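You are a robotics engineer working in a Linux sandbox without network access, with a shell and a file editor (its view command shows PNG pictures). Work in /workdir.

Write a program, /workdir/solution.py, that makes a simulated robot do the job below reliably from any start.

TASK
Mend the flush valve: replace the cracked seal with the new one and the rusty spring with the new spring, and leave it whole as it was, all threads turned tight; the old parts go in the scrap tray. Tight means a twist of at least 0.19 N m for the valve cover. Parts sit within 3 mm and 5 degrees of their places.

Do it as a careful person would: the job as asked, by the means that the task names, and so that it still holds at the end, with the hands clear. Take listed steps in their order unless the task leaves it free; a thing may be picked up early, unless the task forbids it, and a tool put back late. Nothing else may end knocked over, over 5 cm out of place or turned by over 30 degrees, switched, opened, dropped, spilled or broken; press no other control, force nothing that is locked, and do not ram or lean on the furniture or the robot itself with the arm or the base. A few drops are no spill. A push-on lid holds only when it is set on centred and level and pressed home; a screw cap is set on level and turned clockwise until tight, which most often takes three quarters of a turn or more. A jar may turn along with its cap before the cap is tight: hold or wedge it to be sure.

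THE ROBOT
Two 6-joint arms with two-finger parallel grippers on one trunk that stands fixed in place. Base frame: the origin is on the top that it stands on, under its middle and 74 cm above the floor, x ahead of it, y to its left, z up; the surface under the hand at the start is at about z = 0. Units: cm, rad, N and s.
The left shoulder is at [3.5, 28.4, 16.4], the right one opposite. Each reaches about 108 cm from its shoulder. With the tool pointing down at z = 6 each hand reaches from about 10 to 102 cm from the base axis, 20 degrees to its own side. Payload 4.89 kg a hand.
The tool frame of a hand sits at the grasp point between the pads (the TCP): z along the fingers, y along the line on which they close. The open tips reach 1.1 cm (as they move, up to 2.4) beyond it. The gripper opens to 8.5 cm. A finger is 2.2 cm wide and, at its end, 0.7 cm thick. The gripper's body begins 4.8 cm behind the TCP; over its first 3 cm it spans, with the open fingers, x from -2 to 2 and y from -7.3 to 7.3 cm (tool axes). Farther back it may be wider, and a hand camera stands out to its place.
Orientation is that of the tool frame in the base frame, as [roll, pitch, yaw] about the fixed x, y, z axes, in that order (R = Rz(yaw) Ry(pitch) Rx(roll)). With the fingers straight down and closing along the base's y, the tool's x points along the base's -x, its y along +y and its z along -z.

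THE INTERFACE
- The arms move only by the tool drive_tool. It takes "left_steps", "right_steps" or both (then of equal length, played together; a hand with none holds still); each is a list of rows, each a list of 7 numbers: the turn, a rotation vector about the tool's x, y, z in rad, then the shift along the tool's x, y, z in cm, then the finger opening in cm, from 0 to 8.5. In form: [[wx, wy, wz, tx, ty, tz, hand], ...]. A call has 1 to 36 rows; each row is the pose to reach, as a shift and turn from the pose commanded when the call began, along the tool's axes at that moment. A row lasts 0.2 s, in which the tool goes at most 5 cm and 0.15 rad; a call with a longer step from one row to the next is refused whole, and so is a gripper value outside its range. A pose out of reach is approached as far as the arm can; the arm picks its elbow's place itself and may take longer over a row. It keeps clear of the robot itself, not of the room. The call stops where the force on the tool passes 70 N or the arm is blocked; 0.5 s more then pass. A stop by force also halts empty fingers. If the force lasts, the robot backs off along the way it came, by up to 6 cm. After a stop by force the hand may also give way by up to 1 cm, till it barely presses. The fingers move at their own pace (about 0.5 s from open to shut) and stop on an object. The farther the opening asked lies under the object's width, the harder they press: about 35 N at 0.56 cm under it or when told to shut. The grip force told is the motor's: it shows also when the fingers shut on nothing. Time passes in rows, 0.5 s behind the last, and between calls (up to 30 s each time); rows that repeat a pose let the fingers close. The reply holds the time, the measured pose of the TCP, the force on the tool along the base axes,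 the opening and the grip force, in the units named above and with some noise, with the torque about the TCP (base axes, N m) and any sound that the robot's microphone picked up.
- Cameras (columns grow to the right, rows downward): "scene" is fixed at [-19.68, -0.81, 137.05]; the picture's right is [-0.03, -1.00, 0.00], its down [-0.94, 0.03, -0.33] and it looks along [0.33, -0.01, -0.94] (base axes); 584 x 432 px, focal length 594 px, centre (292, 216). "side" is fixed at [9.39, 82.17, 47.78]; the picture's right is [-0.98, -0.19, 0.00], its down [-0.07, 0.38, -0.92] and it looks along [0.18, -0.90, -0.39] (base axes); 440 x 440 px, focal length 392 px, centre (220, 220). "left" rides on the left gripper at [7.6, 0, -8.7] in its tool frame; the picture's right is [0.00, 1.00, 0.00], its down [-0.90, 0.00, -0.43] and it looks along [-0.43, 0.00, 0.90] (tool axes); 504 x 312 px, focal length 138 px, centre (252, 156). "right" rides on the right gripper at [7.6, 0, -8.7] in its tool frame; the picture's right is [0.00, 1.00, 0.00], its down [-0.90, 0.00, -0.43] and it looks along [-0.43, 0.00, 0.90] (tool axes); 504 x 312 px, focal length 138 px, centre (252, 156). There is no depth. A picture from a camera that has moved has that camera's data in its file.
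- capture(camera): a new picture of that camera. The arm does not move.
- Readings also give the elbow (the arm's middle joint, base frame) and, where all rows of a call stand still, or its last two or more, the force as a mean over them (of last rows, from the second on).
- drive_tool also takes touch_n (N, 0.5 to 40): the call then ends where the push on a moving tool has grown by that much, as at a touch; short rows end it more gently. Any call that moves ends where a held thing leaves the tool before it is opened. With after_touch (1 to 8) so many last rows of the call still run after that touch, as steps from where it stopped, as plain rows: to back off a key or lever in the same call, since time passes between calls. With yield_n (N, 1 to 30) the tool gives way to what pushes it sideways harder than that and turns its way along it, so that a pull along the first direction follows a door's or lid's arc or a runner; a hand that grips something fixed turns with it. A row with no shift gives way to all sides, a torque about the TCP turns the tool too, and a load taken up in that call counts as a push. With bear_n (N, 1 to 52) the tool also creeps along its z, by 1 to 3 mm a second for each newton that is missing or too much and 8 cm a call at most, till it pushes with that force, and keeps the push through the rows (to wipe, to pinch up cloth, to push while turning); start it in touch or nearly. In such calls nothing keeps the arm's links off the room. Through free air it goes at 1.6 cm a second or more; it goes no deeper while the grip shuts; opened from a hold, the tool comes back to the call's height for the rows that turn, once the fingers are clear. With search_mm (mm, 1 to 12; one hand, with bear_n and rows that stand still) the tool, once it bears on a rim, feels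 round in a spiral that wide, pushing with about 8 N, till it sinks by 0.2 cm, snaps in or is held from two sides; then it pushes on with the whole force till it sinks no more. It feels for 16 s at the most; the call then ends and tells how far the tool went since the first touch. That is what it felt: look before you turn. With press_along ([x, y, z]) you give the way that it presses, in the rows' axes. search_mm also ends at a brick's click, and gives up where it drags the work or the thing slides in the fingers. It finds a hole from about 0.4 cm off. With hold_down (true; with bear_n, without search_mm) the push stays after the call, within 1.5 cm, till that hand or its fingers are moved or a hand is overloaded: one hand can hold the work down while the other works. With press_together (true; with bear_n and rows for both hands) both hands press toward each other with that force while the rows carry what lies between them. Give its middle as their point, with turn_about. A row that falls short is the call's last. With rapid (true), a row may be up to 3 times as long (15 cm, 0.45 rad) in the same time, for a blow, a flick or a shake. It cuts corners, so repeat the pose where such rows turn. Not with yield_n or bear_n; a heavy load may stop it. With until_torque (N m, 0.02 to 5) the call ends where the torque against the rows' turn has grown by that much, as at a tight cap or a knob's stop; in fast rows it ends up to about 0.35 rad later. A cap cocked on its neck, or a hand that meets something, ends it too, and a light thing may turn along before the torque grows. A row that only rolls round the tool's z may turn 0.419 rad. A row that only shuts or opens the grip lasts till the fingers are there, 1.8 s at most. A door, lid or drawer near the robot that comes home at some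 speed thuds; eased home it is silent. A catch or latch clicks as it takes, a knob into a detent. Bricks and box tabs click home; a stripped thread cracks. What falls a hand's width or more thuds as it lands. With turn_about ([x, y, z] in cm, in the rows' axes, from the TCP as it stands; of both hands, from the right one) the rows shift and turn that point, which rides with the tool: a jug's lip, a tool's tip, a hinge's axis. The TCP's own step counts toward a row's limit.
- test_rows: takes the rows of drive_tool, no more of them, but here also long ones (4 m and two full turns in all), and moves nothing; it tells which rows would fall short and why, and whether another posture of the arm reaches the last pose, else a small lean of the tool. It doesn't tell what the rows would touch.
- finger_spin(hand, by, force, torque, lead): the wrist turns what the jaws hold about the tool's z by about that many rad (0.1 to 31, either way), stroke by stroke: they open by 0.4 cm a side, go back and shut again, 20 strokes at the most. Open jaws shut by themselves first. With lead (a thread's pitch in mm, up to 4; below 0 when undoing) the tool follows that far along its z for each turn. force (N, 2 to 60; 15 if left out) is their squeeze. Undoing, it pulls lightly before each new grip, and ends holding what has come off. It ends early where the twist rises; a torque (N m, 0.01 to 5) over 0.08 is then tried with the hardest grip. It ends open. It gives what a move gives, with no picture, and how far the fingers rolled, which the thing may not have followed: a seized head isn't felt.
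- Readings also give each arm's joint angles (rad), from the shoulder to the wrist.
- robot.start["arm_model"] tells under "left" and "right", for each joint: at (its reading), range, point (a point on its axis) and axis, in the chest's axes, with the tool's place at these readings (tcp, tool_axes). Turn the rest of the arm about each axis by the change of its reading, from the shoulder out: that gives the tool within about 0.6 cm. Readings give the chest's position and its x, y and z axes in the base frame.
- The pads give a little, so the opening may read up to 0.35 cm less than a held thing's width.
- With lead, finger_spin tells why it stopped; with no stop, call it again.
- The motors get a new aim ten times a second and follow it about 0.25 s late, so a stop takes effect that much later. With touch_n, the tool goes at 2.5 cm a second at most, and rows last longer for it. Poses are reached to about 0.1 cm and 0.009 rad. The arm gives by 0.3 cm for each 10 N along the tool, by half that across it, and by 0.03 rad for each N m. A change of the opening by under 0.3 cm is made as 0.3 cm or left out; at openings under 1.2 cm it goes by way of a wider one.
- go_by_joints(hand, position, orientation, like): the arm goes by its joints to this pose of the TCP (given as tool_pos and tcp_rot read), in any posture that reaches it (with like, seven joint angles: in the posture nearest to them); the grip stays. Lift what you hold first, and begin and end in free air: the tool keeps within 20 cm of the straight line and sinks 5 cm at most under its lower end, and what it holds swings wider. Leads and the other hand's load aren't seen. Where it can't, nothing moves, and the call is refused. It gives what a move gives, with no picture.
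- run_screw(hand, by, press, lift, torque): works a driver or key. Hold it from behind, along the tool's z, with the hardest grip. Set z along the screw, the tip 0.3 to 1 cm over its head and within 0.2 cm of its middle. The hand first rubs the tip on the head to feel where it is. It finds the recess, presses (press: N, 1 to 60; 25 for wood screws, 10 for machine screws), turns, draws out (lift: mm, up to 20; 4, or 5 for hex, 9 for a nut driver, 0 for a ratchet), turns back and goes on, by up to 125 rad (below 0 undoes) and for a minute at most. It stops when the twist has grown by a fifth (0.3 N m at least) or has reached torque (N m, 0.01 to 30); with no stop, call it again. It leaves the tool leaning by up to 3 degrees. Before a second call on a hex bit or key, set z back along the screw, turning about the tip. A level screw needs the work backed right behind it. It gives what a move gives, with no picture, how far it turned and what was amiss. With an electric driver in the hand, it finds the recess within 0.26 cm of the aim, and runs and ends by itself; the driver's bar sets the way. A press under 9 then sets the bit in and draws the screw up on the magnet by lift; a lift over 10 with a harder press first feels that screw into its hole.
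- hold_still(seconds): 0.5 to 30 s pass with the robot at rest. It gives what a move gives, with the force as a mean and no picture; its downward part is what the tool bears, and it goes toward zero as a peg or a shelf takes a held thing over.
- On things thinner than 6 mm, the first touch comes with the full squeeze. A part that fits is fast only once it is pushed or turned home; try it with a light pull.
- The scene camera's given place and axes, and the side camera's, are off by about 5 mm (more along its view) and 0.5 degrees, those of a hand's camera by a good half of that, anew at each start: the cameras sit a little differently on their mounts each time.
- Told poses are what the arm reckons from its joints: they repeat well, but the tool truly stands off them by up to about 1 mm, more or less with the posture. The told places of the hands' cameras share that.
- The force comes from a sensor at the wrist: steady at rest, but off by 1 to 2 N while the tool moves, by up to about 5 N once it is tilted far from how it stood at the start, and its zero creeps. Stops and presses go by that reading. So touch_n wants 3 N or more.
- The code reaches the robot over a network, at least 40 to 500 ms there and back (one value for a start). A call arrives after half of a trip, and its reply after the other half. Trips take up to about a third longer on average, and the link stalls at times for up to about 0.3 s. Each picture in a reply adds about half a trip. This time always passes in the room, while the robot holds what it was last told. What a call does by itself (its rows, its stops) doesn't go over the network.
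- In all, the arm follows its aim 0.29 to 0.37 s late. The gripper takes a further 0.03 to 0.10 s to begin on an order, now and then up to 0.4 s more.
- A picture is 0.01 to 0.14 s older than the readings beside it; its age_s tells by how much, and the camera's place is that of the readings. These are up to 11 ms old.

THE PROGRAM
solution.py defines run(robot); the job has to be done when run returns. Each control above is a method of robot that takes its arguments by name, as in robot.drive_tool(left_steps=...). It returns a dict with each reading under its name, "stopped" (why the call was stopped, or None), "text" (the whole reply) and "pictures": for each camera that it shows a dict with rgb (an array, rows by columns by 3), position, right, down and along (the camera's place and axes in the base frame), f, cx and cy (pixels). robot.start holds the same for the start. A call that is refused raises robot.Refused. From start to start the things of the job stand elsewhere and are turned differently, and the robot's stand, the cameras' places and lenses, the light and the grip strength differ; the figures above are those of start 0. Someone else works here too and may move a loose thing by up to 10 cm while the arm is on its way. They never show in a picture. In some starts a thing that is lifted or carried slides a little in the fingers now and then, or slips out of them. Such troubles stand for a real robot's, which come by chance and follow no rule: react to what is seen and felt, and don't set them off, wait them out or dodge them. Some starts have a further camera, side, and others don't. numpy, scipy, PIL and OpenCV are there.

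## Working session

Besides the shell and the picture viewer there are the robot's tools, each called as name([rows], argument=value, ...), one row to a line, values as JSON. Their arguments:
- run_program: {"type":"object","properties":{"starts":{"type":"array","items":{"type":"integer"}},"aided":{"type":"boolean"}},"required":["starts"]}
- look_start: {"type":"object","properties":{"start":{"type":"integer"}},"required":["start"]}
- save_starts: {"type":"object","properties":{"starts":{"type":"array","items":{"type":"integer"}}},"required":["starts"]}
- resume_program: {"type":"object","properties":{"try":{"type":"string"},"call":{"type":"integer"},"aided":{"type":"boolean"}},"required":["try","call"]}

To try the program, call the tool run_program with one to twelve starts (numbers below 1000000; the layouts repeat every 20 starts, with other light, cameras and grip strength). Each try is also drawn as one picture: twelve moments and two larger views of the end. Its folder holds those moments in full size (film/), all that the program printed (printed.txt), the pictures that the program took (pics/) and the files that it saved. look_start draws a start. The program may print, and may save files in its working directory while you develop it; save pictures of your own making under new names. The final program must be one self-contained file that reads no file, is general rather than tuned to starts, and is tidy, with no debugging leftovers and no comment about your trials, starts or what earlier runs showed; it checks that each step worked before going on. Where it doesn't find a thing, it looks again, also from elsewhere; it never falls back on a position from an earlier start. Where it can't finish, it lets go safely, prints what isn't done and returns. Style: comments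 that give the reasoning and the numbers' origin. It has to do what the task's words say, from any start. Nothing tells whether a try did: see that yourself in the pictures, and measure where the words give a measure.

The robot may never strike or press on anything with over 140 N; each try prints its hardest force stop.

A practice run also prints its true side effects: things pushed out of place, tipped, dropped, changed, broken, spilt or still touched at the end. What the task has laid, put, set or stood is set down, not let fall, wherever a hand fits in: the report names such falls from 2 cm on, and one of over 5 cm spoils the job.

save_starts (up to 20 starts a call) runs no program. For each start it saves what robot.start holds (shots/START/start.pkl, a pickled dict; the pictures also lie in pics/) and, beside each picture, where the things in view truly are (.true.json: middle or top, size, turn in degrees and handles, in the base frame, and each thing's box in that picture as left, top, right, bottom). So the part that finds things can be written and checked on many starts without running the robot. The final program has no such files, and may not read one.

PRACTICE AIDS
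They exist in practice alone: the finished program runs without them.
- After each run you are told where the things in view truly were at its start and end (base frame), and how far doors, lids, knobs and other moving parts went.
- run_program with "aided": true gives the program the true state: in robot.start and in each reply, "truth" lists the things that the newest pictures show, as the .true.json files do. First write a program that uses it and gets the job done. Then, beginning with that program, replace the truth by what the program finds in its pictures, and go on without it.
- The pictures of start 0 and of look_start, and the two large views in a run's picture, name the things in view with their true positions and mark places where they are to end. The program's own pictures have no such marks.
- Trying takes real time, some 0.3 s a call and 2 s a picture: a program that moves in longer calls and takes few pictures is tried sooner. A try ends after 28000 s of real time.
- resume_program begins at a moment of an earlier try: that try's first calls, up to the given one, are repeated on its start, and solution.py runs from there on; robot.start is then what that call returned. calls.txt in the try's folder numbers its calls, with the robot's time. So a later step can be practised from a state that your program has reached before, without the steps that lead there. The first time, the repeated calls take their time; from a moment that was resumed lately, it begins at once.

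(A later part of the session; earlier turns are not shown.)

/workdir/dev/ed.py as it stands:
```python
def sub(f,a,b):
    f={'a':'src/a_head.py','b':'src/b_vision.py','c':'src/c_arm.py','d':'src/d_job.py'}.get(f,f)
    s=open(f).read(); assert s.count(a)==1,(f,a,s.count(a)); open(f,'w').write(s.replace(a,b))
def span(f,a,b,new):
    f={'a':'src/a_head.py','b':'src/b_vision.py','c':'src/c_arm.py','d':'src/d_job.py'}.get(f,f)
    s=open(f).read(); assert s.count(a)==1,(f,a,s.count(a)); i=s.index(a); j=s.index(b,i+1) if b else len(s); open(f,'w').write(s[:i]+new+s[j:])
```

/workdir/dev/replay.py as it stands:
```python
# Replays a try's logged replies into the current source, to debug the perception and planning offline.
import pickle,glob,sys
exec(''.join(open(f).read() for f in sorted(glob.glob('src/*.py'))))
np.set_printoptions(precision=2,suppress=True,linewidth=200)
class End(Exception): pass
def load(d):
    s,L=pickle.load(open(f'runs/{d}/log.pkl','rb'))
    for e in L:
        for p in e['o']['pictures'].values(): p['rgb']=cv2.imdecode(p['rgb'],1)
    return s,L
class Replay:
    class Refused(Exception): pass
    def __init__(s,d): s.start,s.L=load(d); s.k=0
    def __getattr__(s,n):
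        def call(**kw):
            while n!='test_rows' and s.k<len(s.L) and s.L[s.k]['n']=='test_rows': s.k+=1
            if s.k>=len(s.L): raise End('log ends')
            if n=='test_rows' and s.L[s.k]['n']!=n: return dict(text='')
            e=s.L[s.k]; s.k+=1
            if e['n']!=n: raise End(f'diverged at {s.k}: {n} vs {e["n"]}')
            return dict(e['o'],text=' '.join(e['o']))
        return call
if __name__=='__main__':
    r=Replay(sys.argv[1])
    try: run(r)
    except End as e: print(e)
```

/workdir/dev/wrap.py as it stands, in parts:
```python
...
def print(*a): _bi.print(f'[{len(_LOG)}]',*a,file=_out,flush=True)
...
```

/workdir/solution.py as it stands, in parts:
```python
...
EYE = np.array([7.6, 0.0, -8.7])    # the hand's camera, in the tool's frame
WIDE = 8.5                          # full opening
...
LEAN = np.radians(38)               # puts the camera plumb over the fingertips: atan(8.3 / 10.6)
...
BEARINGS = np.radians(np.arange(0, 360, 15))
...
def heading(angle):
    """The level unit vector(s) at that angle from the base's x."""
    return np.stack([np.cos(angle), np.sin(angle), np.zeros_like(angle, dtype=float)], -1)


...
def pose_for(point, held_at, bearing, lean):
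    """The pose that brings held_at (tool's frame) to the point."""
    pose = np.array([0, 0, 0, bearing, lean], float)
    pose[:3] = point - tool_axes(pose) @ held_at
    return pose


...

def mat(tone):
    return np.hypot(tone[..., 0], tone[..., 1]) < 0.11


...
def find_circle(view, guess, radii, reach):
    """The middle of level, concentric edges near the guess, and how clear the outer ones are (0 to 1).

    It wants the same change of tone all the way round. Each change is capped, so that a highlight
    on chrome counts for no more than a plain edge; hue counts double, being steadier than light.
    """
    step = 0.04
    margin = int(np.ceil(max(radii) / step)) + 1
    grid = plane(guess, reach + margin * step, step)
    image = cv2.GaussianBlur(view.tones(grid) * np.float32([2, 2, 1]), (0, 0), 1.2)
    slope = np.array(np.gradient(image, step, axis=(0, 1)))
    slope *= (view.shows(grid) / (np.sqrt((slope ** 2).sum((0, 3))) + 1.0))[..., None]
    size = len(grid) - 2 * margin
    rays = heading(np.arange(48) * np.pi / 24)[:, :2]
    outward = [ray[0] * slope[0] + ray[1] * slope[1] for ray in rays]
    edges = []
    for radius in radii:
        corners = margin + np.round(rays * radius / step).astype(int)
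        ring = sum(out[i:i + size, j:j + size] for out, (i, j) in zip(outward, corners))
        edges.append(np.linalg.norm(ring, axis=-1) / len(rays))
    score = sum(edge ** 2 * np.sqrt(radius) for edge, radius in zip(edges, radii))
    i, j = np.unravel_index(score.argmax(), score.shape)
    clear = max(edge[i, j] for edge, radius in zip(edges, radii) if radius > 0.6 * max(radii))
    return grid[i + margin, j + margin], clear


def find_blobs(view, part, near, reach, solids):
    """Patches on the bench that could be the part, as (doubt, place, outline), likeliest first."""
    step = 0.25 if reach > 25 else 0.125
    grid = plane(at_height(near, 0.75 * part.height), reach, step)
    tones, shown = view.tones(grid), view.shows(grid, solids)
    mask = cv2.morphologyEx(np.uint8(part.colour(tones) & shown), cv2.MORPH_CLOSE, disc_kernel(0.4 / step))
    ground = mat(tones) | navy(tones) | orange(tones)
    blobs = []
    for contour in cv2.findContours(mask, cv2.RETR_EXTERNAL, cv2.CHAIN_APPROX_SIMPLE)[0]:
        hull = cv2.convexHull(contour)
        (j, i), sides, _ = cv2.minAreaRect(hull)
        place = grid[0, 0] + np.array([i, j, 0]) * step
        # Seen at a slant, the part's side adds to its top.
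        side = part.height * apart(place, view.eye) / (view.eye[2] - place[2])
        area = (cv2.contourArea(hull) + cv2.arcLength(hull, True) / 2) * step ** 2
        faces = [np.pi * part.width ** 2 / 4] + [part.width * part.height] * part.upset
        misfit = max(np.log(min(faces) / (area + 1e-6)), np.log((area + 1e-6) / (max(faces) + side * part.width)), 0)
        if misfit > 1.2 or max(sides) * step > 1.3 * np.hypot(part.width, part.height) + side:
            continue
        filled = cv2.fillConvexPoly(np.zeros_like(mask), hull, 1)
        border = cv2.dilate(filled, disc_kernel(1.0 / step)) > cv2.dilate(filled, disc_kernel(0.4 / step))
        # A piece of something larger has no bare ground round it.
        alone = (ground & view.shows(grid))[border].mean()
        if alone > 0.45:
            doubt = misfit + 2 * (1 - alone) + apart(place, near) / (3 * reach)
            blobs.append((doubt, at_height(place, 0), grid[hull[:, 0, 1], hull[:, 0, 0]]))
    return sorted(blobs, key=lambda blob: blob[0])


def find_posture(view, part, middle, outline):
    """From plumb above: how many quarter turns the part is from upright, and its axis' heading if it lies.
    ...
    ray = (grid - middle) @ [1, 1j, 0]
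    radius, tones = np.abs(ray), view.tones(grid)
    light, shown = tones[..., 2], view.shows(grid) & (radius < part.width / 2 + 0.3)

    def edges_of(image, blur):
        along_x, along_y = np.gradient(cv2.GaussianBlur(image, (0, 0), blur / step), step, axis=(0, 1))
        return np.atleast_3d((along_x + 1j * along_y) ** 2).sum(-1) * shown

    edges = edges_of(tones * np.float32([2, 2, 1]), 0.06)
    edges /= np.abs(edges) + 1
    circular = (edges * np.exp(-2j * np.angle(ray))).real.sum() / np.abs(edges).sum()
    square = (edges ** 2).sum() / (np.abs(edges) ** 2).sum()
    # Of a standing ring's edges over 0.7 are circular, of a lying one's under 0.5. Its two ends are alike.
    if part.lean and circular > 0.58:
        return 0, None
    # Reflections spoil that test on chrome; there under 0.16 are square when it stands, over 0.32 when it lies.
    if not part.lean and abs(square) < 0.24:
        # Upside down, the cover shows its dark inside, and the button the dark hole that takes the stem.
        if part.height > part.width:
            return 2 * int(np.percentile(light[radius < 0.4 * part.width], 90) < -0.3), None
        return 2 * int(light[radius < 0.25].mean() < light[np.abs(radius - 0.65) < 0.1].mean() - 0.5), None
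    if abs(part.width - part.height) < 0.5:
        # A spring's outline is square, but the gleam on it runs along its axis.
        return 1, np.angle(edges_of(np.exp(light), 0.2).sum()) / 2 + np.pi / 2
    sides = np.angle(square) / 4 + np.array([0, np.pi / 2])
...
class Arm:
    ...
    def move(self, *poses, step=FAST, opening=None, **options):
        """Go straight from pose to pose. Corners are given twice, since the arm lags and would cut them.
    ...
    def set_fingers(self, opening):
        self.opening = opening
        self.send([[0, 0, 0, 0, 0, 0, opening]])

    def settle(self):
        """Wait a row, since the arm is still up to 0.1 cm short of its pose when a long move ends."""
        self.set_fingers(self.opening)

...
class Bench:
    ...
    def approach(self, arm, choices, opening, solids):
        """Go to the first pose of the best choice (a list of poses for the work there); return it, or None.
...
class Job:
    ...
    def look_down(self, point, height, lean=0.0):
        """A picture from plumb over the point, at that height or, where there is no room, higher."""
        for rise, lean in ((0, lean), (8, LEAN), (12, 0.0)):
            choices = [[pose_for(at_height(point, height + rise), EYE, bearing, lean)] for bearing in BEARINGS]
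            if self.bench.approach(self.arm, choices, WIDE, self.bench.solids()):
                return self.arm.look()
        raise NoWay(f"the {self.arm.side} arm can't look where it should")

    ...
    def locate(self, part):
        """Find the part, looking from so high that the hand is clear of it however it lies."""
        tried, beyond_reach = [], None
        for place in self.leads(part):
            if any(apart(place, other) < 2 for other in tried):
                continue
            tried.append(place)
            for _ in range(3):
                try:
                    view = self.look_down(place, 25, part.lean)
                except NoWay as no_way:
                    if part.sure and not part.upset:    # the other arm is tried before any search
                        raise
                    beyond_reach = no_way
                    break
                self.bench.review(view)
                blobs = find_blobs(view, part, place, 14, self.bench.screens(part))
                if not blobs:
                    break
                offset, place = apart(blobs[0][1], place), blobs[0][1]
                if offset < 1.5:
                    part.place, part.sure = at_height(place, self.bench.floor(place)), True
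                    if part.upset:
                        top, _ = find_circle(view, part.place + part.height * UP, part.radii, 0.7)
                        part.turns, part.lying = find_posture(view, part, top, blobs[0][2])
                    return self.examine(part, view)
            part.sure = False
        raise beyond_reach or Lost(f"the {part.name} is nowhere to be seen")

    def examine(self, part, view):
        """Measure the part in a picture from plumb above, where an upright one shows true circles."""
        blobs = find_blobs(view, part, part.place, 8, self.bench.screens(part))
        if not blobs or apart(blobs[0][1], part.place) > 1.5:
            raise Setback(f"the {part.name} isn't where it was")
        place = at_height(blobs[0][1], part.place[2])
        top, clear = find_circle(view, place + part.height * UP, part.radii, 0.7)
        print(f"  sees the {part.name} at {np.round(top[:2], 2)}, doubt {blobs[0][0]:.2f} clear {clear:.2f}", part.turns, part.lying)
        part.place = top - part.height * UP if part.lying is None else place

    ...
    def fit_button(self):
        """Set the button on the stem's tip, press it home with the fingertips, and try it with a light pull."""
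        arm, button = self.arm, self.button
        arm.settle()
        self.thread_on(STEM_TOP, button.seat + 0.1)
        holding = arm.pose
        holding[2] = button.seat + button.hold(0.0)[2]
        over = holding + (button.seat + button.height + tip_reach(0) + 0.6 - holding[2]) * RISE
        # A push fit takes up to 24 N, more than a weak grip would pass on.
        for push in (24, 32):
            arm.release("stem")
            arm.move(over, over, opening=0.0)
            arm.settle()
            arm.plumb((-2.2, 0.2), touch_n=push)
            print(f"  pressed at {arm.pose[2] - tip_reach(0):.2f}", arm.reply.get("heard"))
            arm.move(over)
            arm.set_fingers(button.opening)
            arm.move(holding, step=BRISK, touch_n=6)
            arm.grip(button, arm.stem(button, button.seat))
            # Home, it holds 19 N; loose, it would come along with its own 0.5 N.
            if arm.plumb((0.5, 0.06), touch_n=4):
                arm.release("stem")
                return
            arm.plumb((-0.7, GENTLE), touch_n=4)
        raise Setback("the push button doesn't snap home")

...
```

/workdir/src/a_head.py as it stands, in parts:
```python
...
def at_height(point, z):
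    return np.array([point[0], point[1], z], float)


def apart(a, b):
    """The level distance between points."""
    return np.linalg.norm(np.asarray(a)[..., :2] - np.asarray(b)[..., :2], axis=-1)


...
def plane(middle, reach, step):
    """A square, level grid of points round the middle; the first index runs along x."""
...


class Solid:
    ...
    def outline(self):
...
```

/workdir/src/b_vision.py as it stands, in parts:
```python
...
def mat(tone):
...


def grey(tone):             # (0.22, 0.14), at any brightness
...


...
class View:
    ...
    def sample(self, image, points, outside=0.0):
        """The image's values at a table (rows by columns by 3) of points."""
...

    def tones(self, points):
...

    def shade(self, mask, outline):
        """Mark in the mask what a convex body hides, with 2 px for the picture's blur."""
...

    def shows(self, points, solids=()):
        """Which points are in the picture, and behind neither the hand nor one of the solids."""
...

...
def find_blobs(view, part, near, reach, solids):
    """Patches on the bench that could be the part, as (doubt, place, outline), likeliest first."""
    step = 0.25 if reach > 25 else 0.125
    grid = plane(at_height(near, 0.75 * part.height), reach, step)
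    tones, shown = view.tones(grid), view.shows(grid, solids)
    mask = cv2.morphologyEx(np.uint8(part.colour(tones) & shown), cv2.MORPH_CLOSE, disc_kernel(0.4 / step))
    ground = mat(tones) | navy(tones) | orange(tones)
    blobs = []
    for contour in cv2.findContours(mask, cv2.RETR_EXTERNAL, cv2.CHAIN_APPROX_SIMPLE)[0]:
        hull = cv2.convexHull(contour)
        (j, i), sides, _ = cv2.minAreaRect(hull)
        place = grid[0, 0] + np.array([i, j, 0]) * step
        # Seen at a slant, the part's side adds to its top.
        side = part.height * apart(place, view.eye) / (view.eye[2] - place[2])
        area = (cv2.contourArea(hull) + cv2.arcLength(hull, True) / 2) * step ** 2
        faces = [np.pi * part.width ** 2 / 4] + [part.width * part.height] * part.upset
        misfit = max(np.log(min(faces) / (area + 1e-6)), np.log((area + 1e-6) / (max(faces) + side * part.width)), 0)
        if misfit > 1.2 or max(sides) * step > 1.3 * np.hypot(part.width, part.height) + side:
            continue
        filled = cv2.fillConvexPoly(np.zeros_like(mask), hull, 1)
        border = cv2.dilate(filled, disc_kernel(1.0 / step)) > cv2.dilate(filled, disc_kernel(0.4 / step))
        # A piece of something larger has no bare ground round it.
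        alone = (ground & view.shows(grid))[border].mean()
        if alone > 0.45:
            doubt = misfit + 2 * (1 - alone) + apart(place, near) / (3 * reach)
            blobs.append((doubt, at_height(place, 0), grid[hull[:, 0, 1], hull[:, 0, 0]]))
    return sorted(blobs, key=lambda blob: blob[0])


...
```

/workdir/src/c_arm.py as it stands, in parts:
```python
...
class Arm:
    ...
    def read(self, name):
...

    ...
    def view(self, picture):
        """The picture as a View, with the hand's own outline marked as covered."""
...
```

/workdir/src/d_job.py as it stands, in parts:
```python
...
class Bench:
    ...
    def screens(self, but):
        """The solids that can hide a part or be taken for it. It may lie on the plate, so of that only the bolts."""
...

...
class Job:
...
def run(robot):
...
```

View /workdir/pics/m.png

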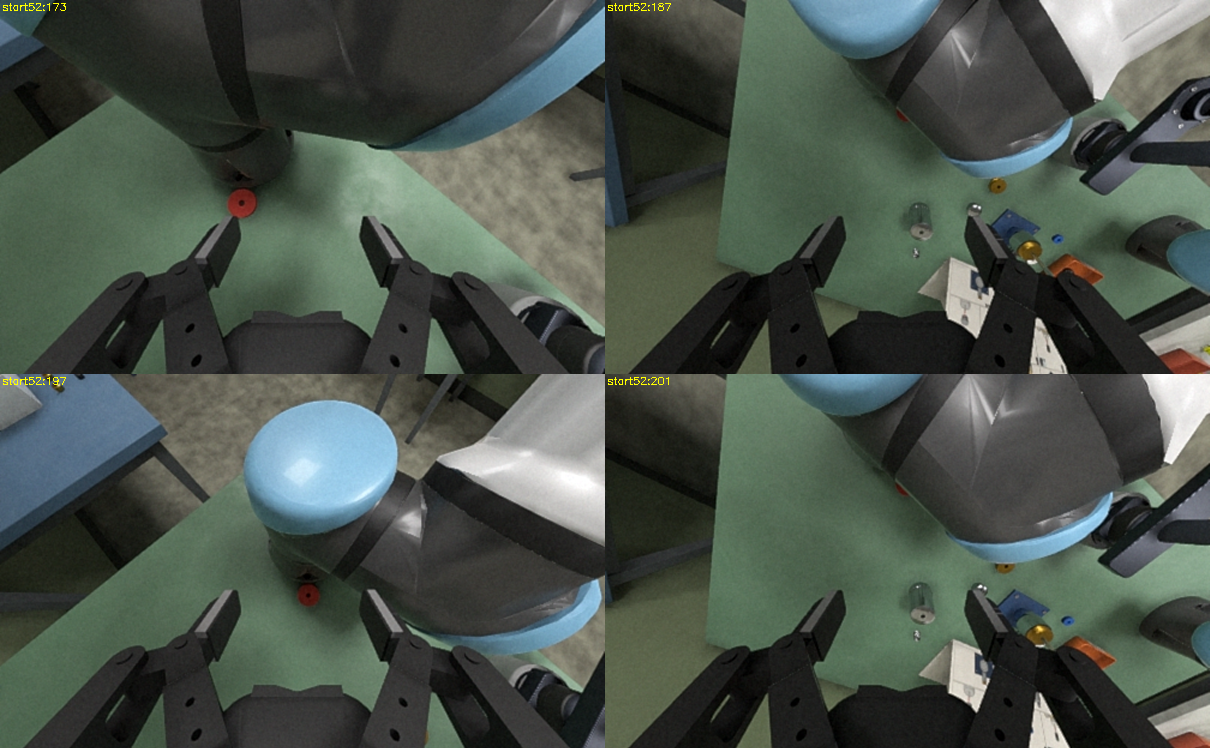

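```bash
cd /workdir && cat > /tmp/r8.py <<'E'
import sys
exec(open('dev/replay.py').read().split("if __name__")[0])
r=Replay('020_start52')
ofb=find_blobs
def find_blobs(view,part,near,reach,solids):
    o=ofb(view,part,near,reach,solids)
    if r.k>165 and part.name=='new seal': print(r.k,sys._getframe(1).f_code.co_name,near,reach,view.eye,[(round(d,2),np.round(p[:2],1).tolist()) for d,p,_ in o][:3],'free',[(round(d,2),np.round(p[:2],1).tolist()) for d,p,_ in ofb(view,part,near,reach,[])][:3])
    if r.k==197:
        m=view.covered.copy()
        for s in solids:
            m2=np.zeros_like(m); view.shade(m2,s.outline())
            if view.sample(m2,np.array([[[12.9,-34.8,0.7]]]))[0,0]: print('hidden by',s.middle,s.top,s.radius)
        raise End('x')
    return o
try: run(r)
except End as e: print(e)
E
timeout 300 python /tmp/r8.py | tail -8; python dev/show.py 020_start30 374 386 button | cut -c1-230;  python dev/show.py 020_start57 305 317 button | cut -c1-230; grep -A3 "sees the push" runs/020_start57/log.txt | head; python dev/show.py 020_start48 190 202 "new spr" | cut -c1-200
```

```text
  sees the new seal at [  9.13 -26.63], doubt 0.13 clear 0.80 0 None
168 examine [  9.13 -26.63   0.  ] 8 [ 10.25 -25.27  16.25] [(np.float64(0.33), [12.8, -33.6])] free [(np.float64(0.33), [12.8, -33.6])]
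Setback: the new seal isn't where it was.
173 sightings [  9.13 -26.63   0.  ] 13 [  8.88 -26.64  24.42] [(np.float64(1.08), [12.6, -34.9])] free [(np.float64(1.09), [12.6, -34.9])]
173 locate [  9.13 -26.63   0.  ] 14 [  8.88 -26.64  24.42] [(np.float64(1.06), [12.6, -34.9])] free [(np.float64(1.07), [12.6, -34.9])]
187 locate [ 12.63 -34.91   0.  ] 14 [ 12.52 -34.72  36.5 ] [(np.float64(1.71), [14.3, -35.0])] free [(np.float64(1.71), [14.3, -35.0])]
197 locate [ 14.32 -35.03   0.  ] 14 [ 14.01 -35.18  32.58] [(np.float64(0.78), [12.7, -34.8])] free [(np.float64(0.78), [12.7, -34.8])]
x
374 642s approach/move  (24.19 -4.84 21.66) y2.36 F(-0.2 0.1 0.3) T(-0.03 -0.04 0.02) g 3.36 32.9   push butt(24.2 -4.9 20.2)-41
375 642s settle/set_fingers  (24.20 -4.85 21.66) y2.36 F(0.1 -0.3 0.3) T(0.02 0.00 0.02) g 3.36 32.7   push butt(24.3 -4.9 20.2)-41
376 644s thread_on/move touch_n=6 (24.18 -4.86 20.59) y2.36 F(0.4 0.2 0.0) T(-0.05 0.05 0.02) g 3.36 33.1   push butt(24.2 -4.9 19.2)-41
377 646s thread_on/plumb touch_n=6 (24.22 -4.90 19.37) y2.36 F(0.2 -0.9 0.3) T(0.06 -0.01 0.01) g 3.36 32.8   push butt(24.3 -5.0 17.9)-41
378 647s release/set_fingers  (24.22 -4.90 19.37) y2.36 F(0.0 -0.4 0.4) T(0.03 -0.01 0.02) g 4.81 0.0   push butt(24.3 -5.0 17.7)-41
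379 649s fit_button/move  (24.21 -4.92 21.74) y2.36 F(0.7 -0.2 -0.7) T(0.02 0.09 0.02) g 3.4 33.0   push butt(24.3 -5.0 18.8)-41
380 650s settle/set_fingers  (24.21 -4.92 21.74) y2.36 F(0.3 -0.2 -0.6) T(0.02 0.02 0.01) g 3.4 32.2   push butt(24.3 -5.0 18.8)-41
381 653s fit_button/plumb touch_n=24 (24.21 -4.93 20.60) y2.36 F(-1.7 -1.7 2.1) T(0.17 -0.21 0.00) g 3.4 31.9 STOP row 11: touch {'heard': 'snap'} push butt(24.3 -5.0 17.6)-41
382 654s fit_button/move  (24.19 -4.87 21.74) y2.36 F(0.1 0.6 -0.6) T(-0.08 0.01 -0.02) g 0.0 24.0 STOP row 1: the held thing left the tool  push butt(24.3 -5.0 17.6)-41
383 655s back_off/plumb  (24.16 -4.85 22.47) y2.36 F(-0.3 -0.2 0.0) T(0.00 -0.06 0.02) g 0.0 24.5   push butt(24.3 -5.0 17.6)-41
385 657s approach/move  (24.22 -4.92 22.85) y2.36 F(-0.1 -0.8 -0.6) T(0.10 -0.03 0.01) g 4.81 0.1   push butt(24.3 -5.0 17.6)-41
386 658s settle/set_fingers  (24.22 -4.92 22.85) y2.36 F(-0.1 -0.5 0.0) T(0.06 -0.02 0.01) g 4.81 0.0   push butt(24.3 -5.0 17.6)-41
306 590s approach/move  (17.96 20.32 16.24) y-1.83 F(-0.2 -0.7 0.6) T(0.12 -0.04 0.02) g 8.52 0.0   push butt(16.0 12.9 1.2)-45
307 592s settle/set_fingers  (17.96 20.32 16.25) y-1.83 F(0.0 -0.6 0.6) T(0.10 -0.01 0.01) g 8.52 0.0   push butt(16.0 12.9 1.2)-45
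308 capture left attempt/fetch/locate/look_down/look push butt(16.0 12.9 1.2)-45
310 595s approach/move  (19.82 19.56 8.66) y-2.09 F(-0.3 -0.8 0.6) T(0.13 -0.06 0.02) g 4.84 0.1   push butt(16.0 12.9 1.2)-45
311 596s settle/set_fingers  (19.82 19.56 8.67) y-2.09 F(-0.2 -0.9 0.3) T(0.16 -0.04 0.03) g 4.84 0.1   push butt(16.0 12.9 1.2)-45
312 capture left attempt/fetch/pick_up/look push butt(16.0 12.9 1.2)-45
313 599s pick_up/move  (16.03 12.93 6.24) y-2.09 F(0.1 -0.3 0.4) T(0.04 0.01 -0.01) g 4.84 0.0   push butt(24.1 15.7 1.2)-45
314 602s pick_up/move touch_n=4 (16.10 12.89 2.51) y-2.09 F(-0.2 -0.7 0.5) T(0.11 -0.04 0.00) g 4.84 0.1   push butt(24.1 15.7 1.2)-45
315 603s grip/set_fingers  (16.10 12.89 2.51) y-2.09 F(-0.5 -0.6 0.3) T(0.11 -0.10 0.00) g 0.0 19.8   push butt(24.1 15.7 1.2)-45
316 605s grip/set_fingers  (16.10 12.89 2.51) y-2.09 F(-0.3 -0.7 0.6) T(0.13 -0.05 0.00) g 4.84 0.2   push butt(24.1 15.7 1.2)-45
317 606s back_off/move  (16.10 12.91 8.02) y-2.10 F(-0.1 -0.8 0.0) T(0.13 -0.03 -0.01) g 4.84 0.1   push butt(24.1 15.7 1.2)-45
[308]   sees the push button at [16.01 12.94], doubt 0.15 clear 0.45 0 None
[312]   sees the push button at [16.07 12.92], doubt 0.12 clear 0.43 0 None
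[316] Setback: the fingers shut to 0.0 cm, so they haven't got the push button.
[325]   sees the push button at [24.13 15.7 ], doubt 0.17 clear 0.49 0 None
[329]   sees the push button at [24.18 15.7 ], doubt 0.13 clear 0.54 0 None
[338]   on the stem at 0.18 False
[342]   pressed at 18.79 snap
[349] 654 s: the push button is on the stem.
190 387s settle/set_fingers  (19.15 0.71 21.74) y-1.31 F(0.0 0.2 2.1) T(0.14 -0.02 -0.02) g 3.19 32.0   new sprin(9.0 -7.3 1.0)-109
191 capture right attempt/fit_ring/look new sprin(9.0 -7.3 1.0)-109
192 389s thread_on/move touch_n=6 (18.99 0.70 20.84) y-1.31 F(-0.1 -0.1 1.9) T(0.18 -0.01 -0.01) g 3.19 32.0   new sprin(9.0 -7.3 1.0)-109
193 392s thread_on/plumb touch_n=6 (19.03 0.69 19.50) y-1.31 F(-0.2 0.3 1.3) T(0.06 -0.06 0.00) g 3.19 31.5   new sprin(9.0 -7.3 1.0)-109
194 396s thread_on/plumb touch_n=7 (19.02 0.72 13.56) y-1.31 F(-0.6 0.2 2.8) T(0.15 -0.10 0.04) g 3.19 31.7 STOP row 20: touch  new sprin(9.0 -7.3 1.0)-109
195 398s release/set_fingers  (19.02 0.72 13.55) y-1.31 F(-0.9 0.4 1.9) T(0.11 -0.12 0.04) g 4.49 0.1   new sprin(9.0 -7.3 1.0)-109
196 399s back_off/plumb  (18.99 0.70 22.52) y-1.31 F(-0.4 -0.2 0.9) T(0.09 -0.10 0.01) g 4.49 0.1   new sprin(9.0 -7.3 1.0)-109
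198 406s approach/move  (9.23 -7.64 13.46) y2.09 F(-0.4 -0.4 -1.7) T(0.17 0.10 -0.04) g 8.47 0.0   new sprin(9.0 -7.3 1.0)-109
199 407s settle/set_fingers  (9.23 -7.63 13.47) y2.10 F(0.0 -0.1 -1.8) T(0.16 0.14 0.00) g 8.47 0.0   new sprin(9.0 -7.3 1.0)-109
200 capture right attempt/fetch/locate/look_down/look new sprin(9.0 -7.3 1.0)-109
202 410s approach/move  (-3.32 -7.53 13.44) y2.36 F(-0.1 0.5 -1.4) T(0.03 0.15 0.03) g 8.47 0.0   new sprin(9.0 -7.3 1.0)-109
```

```bash
cd /workdir && cat > /tmp/r8.py <<'E'
import sys
exec(open('dev/replay.py').read().split("if __name__")[0])
r=Replay('020_start48')
ofb=find_blobs
def find_blobs(view,part,near,reach,solids):
    o=ofb(view,part,near,reach,solids)
    if r.k>=200 and part.name=='new spring':
        print(r.k,sys._getframe(1).f_code.co_name,near,reach,view.eye,[(round(d,2),np.round(p[:2],1).tolist()) for d,p,_ in o][:3],'free',[(round(d,2),np.round(p[:2],1).tolist()) for d,p,_ in ofb(view,part,near,reach,[])][:3])
        g=plane(at_height(near,1.5),8,0.04); t=view.tones(g); rgb=view.sample(list(r.L[r.k-1]['o']['pictures'].values())[0]['rgb'],g)
        m=np.uint8(np.dstack([grey(t),mat(t),~view.shows(g,solids)]))*255
        cv2.imwrite('pics/m.png',np.hstack([rgb,m])[...,::-1]); raise End('x')
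    return o
try: run(r)
except End as e: print(e)
E
timeout 300 python /tmp/r8.py | tail -2
```

```text
200 locate [ 8.9  -7.05  0.  ] 14 [ 8.82 -6.93 25.24] [(np.float64(0.3), [-3.7, -7.1]), (np.float64(0.31), [8.9, -7.2]), (np.float64(1.74), [1.5, -5.5])] free [(np.float64(0.3), [-3.7, -7.1]), (np.float64(0.31), [8.9, -7.2]), (np.float64(0.86), [19.9, 4.3])]
x
```

View /workdir/pics/m.png

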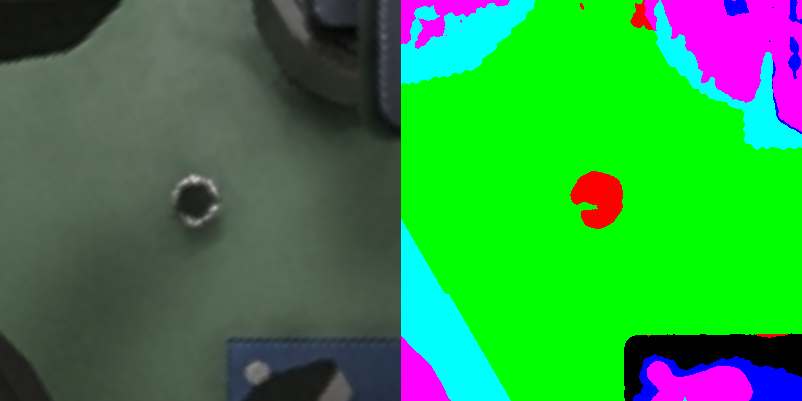

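```bash
cd /workdir && cat > /tmp/e.py <<'E'
exec(open('dev/ed.py').read())
sub('b','''            doubt = misfit + 2 * (1 - alone) + apart(place, near) / (3 * reach)
''','''            contrast = np.linalg.norm((tones[filled > 0] - np.median(tones[border], axis=0)) * [2, 2, 1], axis=1).mean()
            doubt = misfit + 2 * (1 - alone) + apart(place, near) / (3 * reach)
            STAT.append((place, misfit, alone, contrast))
''')
E
cp src/b_vision.py /tmp/b_keep.py; python /tmp/e.py; cat > dev/blobs.py <<'E'
import sys,os
exec(open('dev/replay.py').read().split("if __name__")[0])
cv2.setNumThreads(1); out=[]; rng=np.random.default_rng(0)
for d in sys.argv[2:]:
    d=os.path.basename(d); r=Replay(d); j=Job(r); b=j.bench
    T={t['name']:t for t in r.start['truth']}
    b.valve=(at_height(T['valve cover']['centre'],0),np.pi/2); b.tray=(at_height(T['scrap']['top'],0),np.pi/2); b.pipe_sides=[-1 if b.tray[0][1]>b.valve[0][1] else 1]
    if 'leaflet' in T: b.leaflet=(at_height(T['leaflet']['centre'],0)-[2,0,0],np.radians(T['leaflet']['yaw']+90))
    for k,e in enumerate(r.L,1):
        T.update({t['name']:t for t in e['o'].get('truth',[])})
        if e['n']=='drive_tool': last=e['o']
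        if e['n']!='capture' or e['kw']['camera'] not in('left','right') or 'locate' not in e['st'] or rng.random()>0.6: continue
        arm=j.arm if e['kw']['camera']=='right' else j.idle; arm.reply=last
        try: v=arm.view(e['o']['pictures'][arm.side])
        except Setback: continue
        for p in b.parts:
            c=T.get(p.name,{}).get('centre')
            p.where,p.sure=('bench',True) if c and c[2]<5 else ('stem',False)
            if c: p.place=at_height(c,0)
        for p in b.parts:
            STAT=[]; find_blobs(v,p,at_height(v.eye,0),14,b.screens(p))
            for pl,m,a,c in STAT: out.append((p.name,p.sure and apart(pl,p.place)<1+p.width/3,m,a,c,apart(pl,v.eye),d,k,*pl[:2]))
pickle.dump(out,open(sys.argv[1],'wb'))
E
(timeout 500 python dev/blobs.py /tmp/b1.pkl runs/020* runs/018* &) ; timeout 500 python dev/blobs.py /tmp/b2.pkl runs/019* runs/017*; sleep 15; cp /tmp/b_keep.py src/b_vision.py; python - <<'E'
import pickle,numpy as np
np.set_printoptions(precision=2,suppress=True,linewidth=200)
o=pickle.load(open('/tmp/b1.pkl','rb'))+pickle.load(open('/tmp/b2.pkl','rb'))
for n in sorted({x[0] for x in o}):
    for t in (1,0):
        a=np.array([x[2:6] for x in o if x[0]==n and x[1]==t])
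        if len(a): d=a[:,0]+2*(1-a[:,1]); g=d<0.8; print(n[:12].ljust(12),t,len(a),'doubt',np.percentile(d,[5,50,95]),'good',g.sum(),'contrast',np.percentile(a[g,2],[0,5,25,50,75,95]) if g.any() else '')
E
```

```text
Traceback (most recent call last):
  File "<stdin>", line 3, in <module>
FileNotFoundError: [Errno 2] No such file or directory: '/tmp/b1.pkl'
```

```bash
cd /workdir && sleep 30; ls -la /tmp/b?.pkl; cat > /tmp/st.py <<'E'
import pickle,numpy as np
np.set_printoptions(precision=2,suppress=True,linewidth=200)
o=pickle.load(open('/tmp/b1.pkl','rb'))+pickle.load(open('/tmp/b2.pkl','rb'))
for n in sorted({x[0] for x in o}):
    for t in (1,0):
        a=np.array([x[2:6] for x in o if x[0]==n and x[1]==t])
        if len(a): d=a[:,0]+2*(1-a[:,1]); g=d<0.8; print(n[:12].ljust(12),t,len(a),'doubt',np.percentile(d,[5,50,95]),'good',g.sum(),'contrast',np.percentile(a[g,2],[0,5,25,50,75,95]) if g.any() else '')
E
python /tmp/st.py
```

```text
-rw-r--r-- 1 agent agent 159118 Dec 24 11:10 /tmp/b1.pkl
-rw-r--r-- 1 agent agent  89426 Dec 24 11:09 /tmp/b2.pkl
cracked seal 1 236 doubt [0.02 0.13 1.2 ] good 205 contrast [0.65 0.9  1.03 1.17 1.29 1.44]
cracked seal 0 169 doubt [0.14 0.92 1.75] good 66 contrast [0.03 0.04 0.06 0.09 0.11 0.56]
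new seal     1 45 doubt [0.09 0.16 1.31] good 38 contrast [1.96 2.03 2.11 2.16 2.21 2.28]
new seal     0 77 doubt [0.18 0.99 1.68] good 29 contrast [0.19 0.2  0.28 0.37 0.52 0.82]
new spring   1 55 doubt [0.   0.31 1.1 ] good 50 contrast [0.4  0.42 0.5  0.54 0.58 0.64]
new spring   0 441 doubt [0.   0.82 1.73] good 215 contrast [0.03 0.04 0.06 0.09 0.15 0.57]
piston       1 61 doubt [0.02 0.09 0.64] good 60 contrast [1.14 1.42 1.59 1.66 1.71 1.77]
push button  1 85 doubt [0.   0.07 0.79] good 80 contrast [0.41 0.43 0.46 0.5  0.51 0.53]
push button  0 252 doubt [0.14 0.85 1.79] good 120 contrast [0.03 0.05 0.06 0.09 0.12 0.53]
rusty spring 1 2 doubt [0.22 0.26 0.31] good 2 contrast [1.19 1.19 1.19 1.19 1.19 1.19]
rusty spring 0 29 doubt [0.74 1.27 1.85] good 3 contrast [0.57 0.62 0.83 1.1  1.36 1.57]
spring retai 1 57 doubt [0.01 0.44 0.95] good 41 contrast [1.19 1.23 1.28 1.35 1.42 1.5 ]
spring retai 0 9 doubt [0.27 0.79 1.72] good 5 contrast [0.1  0.1  0.1  0.11 0.12 0.12]
strainer     1 31 doubt [0.13 0.27 1.38] good 28 contrast [0.42 0.6  0.65 0.68 0.72 0.77]
strainer     0 149 doubt [0.11 0.66 1.62] good 94 contrast [0.03 0.04 0.06 0.08 0.1  0.15]
valve cover  1 37 doubt [0.   0.03 0.37] good 36 contrast [0.49 0.5  0.54 0.59 0.62 0.99]
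valve cover  0 219 doubt [0.1  0.85 1.83] good 99 contrast [0.05 0.07 0.11 0.34 0.62 1.18]
```

```bash
cd /workdir && cat > /tmp/e.py <<'E'
exec(open('dev/ed.py').read())
sub('b','''        if alone > 0.45:
            doubt = misfit + 2 * (1 - alone) + apart(place, near) / (3 * reach)
''','''        # A part stands out from that ground by 0.4 or more, a shadow by about 0.1.
        contrast = np.linalg.norm((tones[filled > 0] - np.median(tones[border], axis=0)) * HUE_FIRST, axis=1).mean()
        if alone > 0.45 and contrast > 0.25:
            doubt = misfit + 2 * (1 - alone) + 0.3 * (1 / contrast - 1) + apart(place, near) / (3 * reach)
''')
sub('b','''def mat(tone):''','''HUE_FIRST = np.float32([2, 2, 1])   # weights for a change of tone: hue is steadier than light


def mat(tone):''')
sub('b','''view.tones(grid) * np.float32([2, 2, 1])''','''view.tones(grid) * HUE_FIRST''')
sub('b','''tones * np.float32([2, 2, 1])''','''tones * HUE_FIRST''')
sub('b','''than a plain edge; hue counts double, being steadier than light.''','''than a plain edge.''')
sub('b','''    # Of a standing ring's edges over 0.7 are circular, of a lying one's under 0.5. Its two ends are alike.
    if part.lean and circular > 0.58:
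''','''    # Of a standing ring's edges over 0.7 are circular, of a lying one's under 0.5. Its two ends are alike.
    # A flat ring on its edge would also be narrow.
    breadth = np.ptp(outline @ heading(BEARINGS).T, axis=0).min()
    if part.lean and (circular > 0.58 or 2 * part.height < part.width < 1.2 * breadth):
''')
span('d','''        """A picture from plumb over the point, at that''','''            if self.bench.approach(self.arm, choices, WIDE''','''        """A picture from plumb over the point at that height or, where there is no room, from higher or aside."""
        for rise, aside, lean in ((0, 0, lean), (8, 0, LEAN), (0, 7, LEAN), (12, 0, 0.0)):
            choices = [[pose_for(at_height(point, height + rise) - aside * heading(bearing), EYE, bearing, lean)]
                       for bearing in BEARINGS]
''')
sub('d','''            arm.move(over, over, opening=0.0)
            arm.settle()
''','''            arm.move(over)
            arm.set_fingers(0.0)
''')
sub('d','''                offset, place = apart(blobs[0][1], place), blobs[0][1]
                if offset < 1.5:
''','''                # One that is where it was expected goes before a slightly better one elsewhere.
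                _, seen, outline = min(blobs, key=lambda blob: blob[0] + 0.5 * (apart(blob[1], place) > 1.5))
                offset, place = apart(seen, place), seen
                if offset < 1.5:
''')
sub('d','find_posture(view, part, top, blobs[0][2])','find_posture(view, part, top, outline)')
sub('d','''        blobs = find_blobs(view, part, part.place, 8, self.bench.screens(part))
        if not blobs or apart(blobs[0][1], part.place) > 1.5:
''','''        blobs = [blob for blob in find_blobs(view, part, part.place, 8, self.bench.screens(part))
                 if apart(blob[1], part.place) < 1.5]
        if not blobs:
''')
E
python /tmp/e.py; timeout 100 python dev/fake2.py 8 14; cat src/*.py dev/wrap.py > solution.py
```

```text
8 0 t 402 cpu 3 []
9 0 t 422 cpu 3 []
10 0 t 406 cpu 3 []
11 0 t 404 cpu 4 []
12 0 t 438 cpu 4 ['left hand has no room to grip the new seal.']
13 0 t 437 cpu 3 []
```

run_program(starts=[52,48,59,60,61,62,65,66,69,72,74,75], aided=true)

```text
start 52: the program ran to its end; ended at 668 s after 349 calls; force stops 0; side effects: none; picture: runs/021_start52/film.png
truly, at the start (base frame, cm): new seal middle [9.3, -26.6, 0.5], turned 174.0 degrees; new spring middle [44.4, -13.5, 1.0], turned -155.0 degrees; valve cover middle [24.3, 5.0, 11.5], turned -90.0 degrees; push button middle [24.3, 5.0, 17.6], turned -90.0 degrees; scrap top [27.8, 32.0, 0.4], turned -90.0 degrees; leaflet middle [50.0, 17.5, 13.3], turned -89.0 degrees; scrap tray middle [27.8, 32.0, 1.5], turned -90.0 degrees
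truly, at the end (base frame, cm): new seal middle [24.4, 5.0, 9.0], turned -126.0 degrees; piston middle [24.4, 5.0, 10.2], turned 135.0 degrees; new spring middle [24.3, 5.1, 13.0], turned -5.0 degrees; valve cover middle [24.3, 5.0, 11.5], turned 107.0 degrees; push button middle [24.3, 5.0, 17.6], turned -75.0 degrees; cracked seal middle [28.1, 31.3, 0.9], turned -45.0 degrees; rusty spring middle [28.0, 35.8, 1.4], turned -46.0 degrees; scrap top [27.8, 32.0, 0.4], turned -90.0 degrees
real 612 cpu 12 ['[349] The valve is mended.']

start 48: the program ran to its end; ended at 766 s after 413 calls; force stops 0; side effects: none; picture: runs/021_start48/film.png
truly, at the start (base frame, cm): new seal middle [21.5, -12.4, 0.5], turned 113.0 degrees; new spring middle [9.0, -7.3, 1.0], turned -109.0 degrees; valve cover middle [19.3, 0.0, 11.5], turned -90.0 degrees; push button middle [19.3, 0.0, 17.6], turned -90.0 degrees; scrap top [22.8, 27.0, 0.4], turned -90.0 degrees; leaflet middle [58.3, 11.0, 13.3], turned -96.0 degrees
truly, at the end (base frame, cm): new seal middle [19.3, 0.0, 9.0], turned -171.0 degrees; new spring middle [19.3, 0.0, 13.0], turned -1.0 degrees; valve cover middle [19.3, 0.0, 11.5], turned 58.0 degrees; push button middle [19.3, 0.0, 17.6], turned -120.0 degrees; cracked seal middle [22.6, 28.9, 0.9], turned 136.0 degrees; rusty spring middle [22.8, 23.4, 1.4], turned -104.0 degrees; scrap top [22.8, 27.0, 0.4], turned -90.0 degrees
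real 661 cpu 15 ['[413] The valve is mended.']

start 59: the program ran to its end; ended at 607 s after 321 calls; force stops 0; side effects: none; picture: runs/021_start59/film.png
truly, at the start (base frame, cm): new seal middle [6.7, -21.4, 0.5], turned -13.0 degrees; new spring middle [15.1, -24.5, 1.0], turned 59.0 degrees; valve cover middle [19.3, -15.0, 11.5], turned -90.0 degrees; push button middle [19.3, -15.0, 17.6], turned -90.0 degrees; scrap top [22.8, 12.0, 0.4], turned -90.0 degrees; leaflet middle [51.2, -28.2, 13.3], turned -102.0 degrees
truly, at the end (base frame, cm): new seal middle [19.3, -15.0, 9.0], turned 17.0 degrees; new spring middle [19.3, -15.0, 13.0], turned 90.0 degrees; valve cover middle [19.3, -15.0, 11.5], turned 104.0 degrees; push button middle [19.3, -15.0, 17.6], turned -75.0 degrees; cracked seal middle [23.0, 14.8, 0.9], turned -164.0 degrees; rusty spring middle [23.0, 8.2, 1.4], turned -164.0 degrees; scrap top [22.8, 12.0, 0.4], turned -90.0 degrees
real 585 cpu 10 ['[321] The valve is mended.']

start 60: the program ran to its end; ended at 761 s after 352 calls; force stops 0; side effects: none; picture: runs/021_start60/film.png
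truly, at the start (base frame, cm): new seal middle [9.9, -20.9, 0.5], turned 164.0 degrees; new spring middle [16.2, -30.9, 1.0], turned -36.0 degrees; valve cover middle [19.3, 0.0, 11.5], turned -90.0 degrees; push button middle [19.3, 0.0, 17.6], turned -90.0 degrees; scrap top [22.8, 27.0, 0.4], turned -90.0 degrees; leaflet middle [44.5, -13.8, 13.3], turned -108.0 degrees
truly, at the end (base frame, cm): new seal middle [19.3, -0.1, 9.0], turned -108.0 degrees; new spring middle [19.5, 0.0, 13.0], turned -5.0 degrees; valve cover middle [19.3, 0.0, 11.5], turned 61.0 degrees; push button middle [19.3, 0.0, 17.6], turned -75.0 degrees; cracked seal middle [22.7, 28.0, 0.9], turned -165.0 degrees; rusty spring middle [22.5, 23.4, 1.4], turned -105.0 degrees; scrap top [22.8, 27.0, 0.4], turned -90.0 degrees
real 655 cpu 11 ['[352] The valve is mended.']

start 61: the program ran to its end; ended at 539 s after 317 calls; force stops 0; side effects: none; picture: runs/021_start61/film.png
truly, at the start (base frame, cm): new seal middle [10.0, -22.8, 0.5], turned 114.0 degrees; new spring middle [29.9, -14.7, 1.0], turned 59.0 degrees; valve cover middle [24.3, -5.0, 11.5], turned -90.0 degrees; push button middle [24.3, -5.0, 17.6], turned -90.0 degrees; scrap top [27.8, 22.0, 0.4], turned -90.0 degrees; leaflet middle [58.8, -12.0, 13.3], turned -91.0 degrees; scrap tray middle [27.8, 22.0, 1.5], turned -90.0 degrees
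truly, at the end (base frame, cm): new seal middle [24.3, -5.0, 9.0], turned -125.0 degrees; new spring middle [24.3, -5.0, 13.0], turned 179.0 degrees; valve cover middle [24.3, -5.0, 11.5], turned 108.0 degrees; push button middle [24.3, -5.0, 17.6], turned -75.0 degrees; cracked seal middle [27.5, 23.0, 0.9], turned -179.0 degrees; rusty spring middle [27.8, 18.5, 1.4], turned -134.0 degrees; scrap top [27.8, 22.0, 0.4], turned -90.0 degrees
real 511 cpu 10 ['[317] The valve is mended.']

start 62: the program ran to its end; ended at 663 s after 315 calls; force stops 0; side effects: none; picture: runs/021_start62/film.png
truly, at the start (base frame, cm): new seal middle [34.9, -26.9, 0.5], turned 67.0 degrees; new spring middle [22.5, -40.6, 1.0], turned 78.0 degrees; valve cover middle [24.3, -15.0, 11.5], turned -90.0 degrees; push button middle [24.3, -15.0, 17.6], turned -90.0 degrees; scrap top [27.8, 12.0, 0.4], turned -90.0 degrees; leaflet middle [58.0, -16.8, 13.3], turned -82.0 degrees
truly, at the end (base frame, cm): new seal middle [24.4, -15.0, 9.0], turned -173.0 degrees; new spring middle [24.3, -15.0, 13.0], turned -176.0 degrees; valve cover middle [24.3, -15.0, 11.5], turned 92.0 degrees; push button middle [24.3, -15.0, 17.6], turned -105.0 degrees; cracked seal middle [28.0, 12.5, 0.9], turned -164.0 degrees; rusty spring middle [28.0, 7.9, 1.4], turned -164.0 degrees; scrap top [27.8, 12.0, 0.4], turned -90.0 degrees
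real 623 cpu 10 ['[315] The valve is mended.']

start 65: the program ran to its end; ended at 553 s after 321 calls; force stops 0; side effects: none; picture: runs/021_start65/film.png
truly, at the start (base frame, cm): new seal middle [10.3, 9.6, 0.5], turned -32.0 degrees; new spring middle [5.0, -16.3, 1.0], turned -67.0 degrees; valve cover middle [19.3, 0.0, 11.5], turned -90.0 degrees; push button middle [19.3, 0.0, 17.6], turned -90.0 degrees; scrap top [22.8, 27.0, 0.4], turned -90.0 degrees; leaflet middle [58.6, -4.7, 13.3], turned -79.0 degrees
truly, at the end (base frame, cm): new seal middle [19.3, 0.0, 9.0], turned 58.0 degrees; new spring middle [19.3, 0.1, 13.0], turned 24.0 degrees; valve cover middle [19.3, 0.0, 11.5], turned 121.0 degrees; push button middle [19.3, 0.0, 17.6], turned -75.0 degrees; cracked seal middle [22.4, 29.1, 0.9], turned 135.0 degrees; rusty spring middle [22.8, 23.3, 1.4], turned -105.0 degrees; scrap top [22.8, 27.0, 0.4], turned -90.0 degrees
real 516 cpu 10 ['[321] The valve is mended.']

start 66: the program ran to its end; ended at 623 s after 341 calls; force stops 0; side effects: none; picture: runs/021_start66/film.png
truly, at the start (base frame, cm): new seal middle [23.6, -16.8, 0.5], turned -63.0 degrees; new spring middle [13.3, -19.3, 1.0], turned 30.0 degrees; valve cover middle [19.3, -5.0, 11.5], turned -90.0 degrees; push button middle [19.3, -5.0, 17.6], turned -90.0 degrees; scrap top [22.8, 22.0, 0.4], turned -90.0 degrees; leaflet middle [51.2, 1.3, 13.3], turned -78.0 degrees
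truly, at the end (base frame, cm): new seal middle [19.3, -4.9, 9.0], turned 12.0 degrees; new spring middle [19.4, -5.0, 13.0], turned 1.0 degrees; valve cover middle [19.3, -5.0, 11.5], turned 107.0 degrees; push button middle [19.3, -5.0, 17.6], turned -90.0 degrees; cracked seal middle [22.5, 23.0, 0.9], turned -166.0 degrees; rusty spring middle [22.8, 18.6, 1.4], turned -116.0 degrees; scrap top [22.8, 22.0, 0.4], turned -90.0 degrees
real 581 cpu 11 ['[341] The valve is mended.']

start 69: the program ran to its end; ended at 656 s after 366 calls; force stops 0; side effects: none; picture: runs/021_start69/film.png
truly, at the start (base frame, cm): new seal middle [39.1, -16.9, 0.5], turned 71.0 degrees; new spring middle [30.2, -29.0, 1.0], turned -147.0 degrees; valve cover middle [24.3, -15.0, 11.5], turned -90.0 degrees; push button middle [24.3, -15.0, 17.6], turned -90.0 degrees; scrap top [27.8, 12.0, 0.4], turned -90.0 degrees; leaflet middle [57.9, -12.5, 13.3], turned -87.0 degrees
truly, at the end (base frame, cm): new seal middle [24.4, -15.0, 9.0], turned -35.0 degrees; new spring middle [24.4, -15.0, 13.0], turned -43.0 degrees; valve cover middle [24.3, -15.0, 11.5], turned 107.0 degrees; push button middle [24.3, -15.0, 17.6], turned -105.0 degrees; cracked seal middle [28.0, 12.5, 0.9], turned -164.0 degrees; rusty spring middle [28.1, 8.3, 1.4], turned -164.0 degrees; scrap top [27.8, 12.0, 0.4], turned -90.0 degrees
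real 625 cpu 11 ['[366] The valve is mended.']

start 72: the program ran to its end; ended at 703 s after 421 calls; force stops 0; side effects: none; picture: runs/021_start72/film.png
truly, at the start (base frame, cm): new seal middle [9.3, -26.6, 0.5], turned 174.0 degrees; new spring middle [44.4, -13.5, 1.0], turned -155.0 degrees; valve cover middle [24.3, 5.0, 11.5], turned -90.0 degrees; push button middle [24.3, 5.0, 17.6], turned -90.0 degrees; scrap top [27.8, 32.0, 0.4], turned -90.0 degrees; leaflet middle [50.0, 17.5, 13.3], turned -89.0 degrees
truly, at the end (base frame, cm): new seal middle [24.3, 5.1, 9.0], turned -125.0 degrees; piston middle [24.3, 5.1, 10.2], turned 135.0 degrees; new spring middle [24.3, 5.0, 13.0], turned -4.0 degrees; valve cover middle [24.3, 5.0, 11.5], turned 146.0 degrees; push button middle [24.3, 5.0, 17.6], turned -67.0 degrees; cracked seal middle [28.0, 31.2, 0.9], turned -46.0 degrees; rusty spring middle [28.0, 35.9, 1.4], turned -45.0 degrees; scrap top [27.8, 32.0, 0.4], turned -90.0 degrees
real 633 cpu 14 ['[421] The valve is mended.']

start 74: the program ran to its end; ended at 571 s after 339 calls; force stops 0; side effects: none; picture: runs/021_start74/film.png
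truly, at the start (base frame, cm): new seal middle [18.7, -9.9, 0.5], turned 37.0 degrees; new spring middle [9.0, -3.5, 1.0], turned 73.0 degrees; valve cover middle [19.3, 5.0, 11.5], turned -90.0 degrees; push button middle [19.3, 5.0, 17.6], turned -90.0 degrees; scrap top [22.8, 32.0, 0.4], turned -90.0 degrees; leaflet middle [54.4, 10.6, 13.3], turned -106.0 degrees
truly, at the end (base frame, cm): new seal middle [19.3, 5.0, 9.0], turned -83.0 degrees; new spring middle [19.4, 5.0, 13.0], turned -2.0 degrees; valve cover middle [19.3, 5.0, 11.5], turned 84.0 degrees; push button middle [19.3, 5.0, 17.7], turned -105.0 degrees; cracked seal middle [23.0, 29.4, 0.9], turned -59.0 degrees; scrap top [22.8, 32.0, 0.4], turned -90.0 degrees
real 531 cpu 11 ['[339] The valve is mended.']

start 75: the program ran to its end; ended at 653 s after 359 calls; force stops 0; side effects: none; picture: runs/021_start75/film.png
truly, at the start (base frame, cm): new seal middle [5.0, 11.4, 0.5], turned 12.0 degrees; new spring middle [21.3, -7.3, 1.0], turned -84.0 degrees; valve cover middle [14.3, 5.0, 11.5], turned -90.0 degrees; push button middle [14.3, 5.0, 17.6], turned -90.0 degrees; scrap top [17.8, 32.0, 0.4], turned -90.0 degrees
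truly, at the end (base frame, cm): new seal middle [14.3, 4.9, 9.0], turned 28.0 degrees; new spring middle [14.3, 4.9, 13.0], turned 172.0 degrees; valve cover middle [14.3, 5.0, 11.5], turned 64.0 degrees; push button middle [14.3, 5.0, 17.6], turned -120.0 degrees; cracked seal middle [17.5, 31.0, 0.9], turned -30.0 degrees; scrap top [17.8, 32.0, 0.4], turned -90.0 degrees
real 579 cpu 12 ['[359] The valve is mended.']
```

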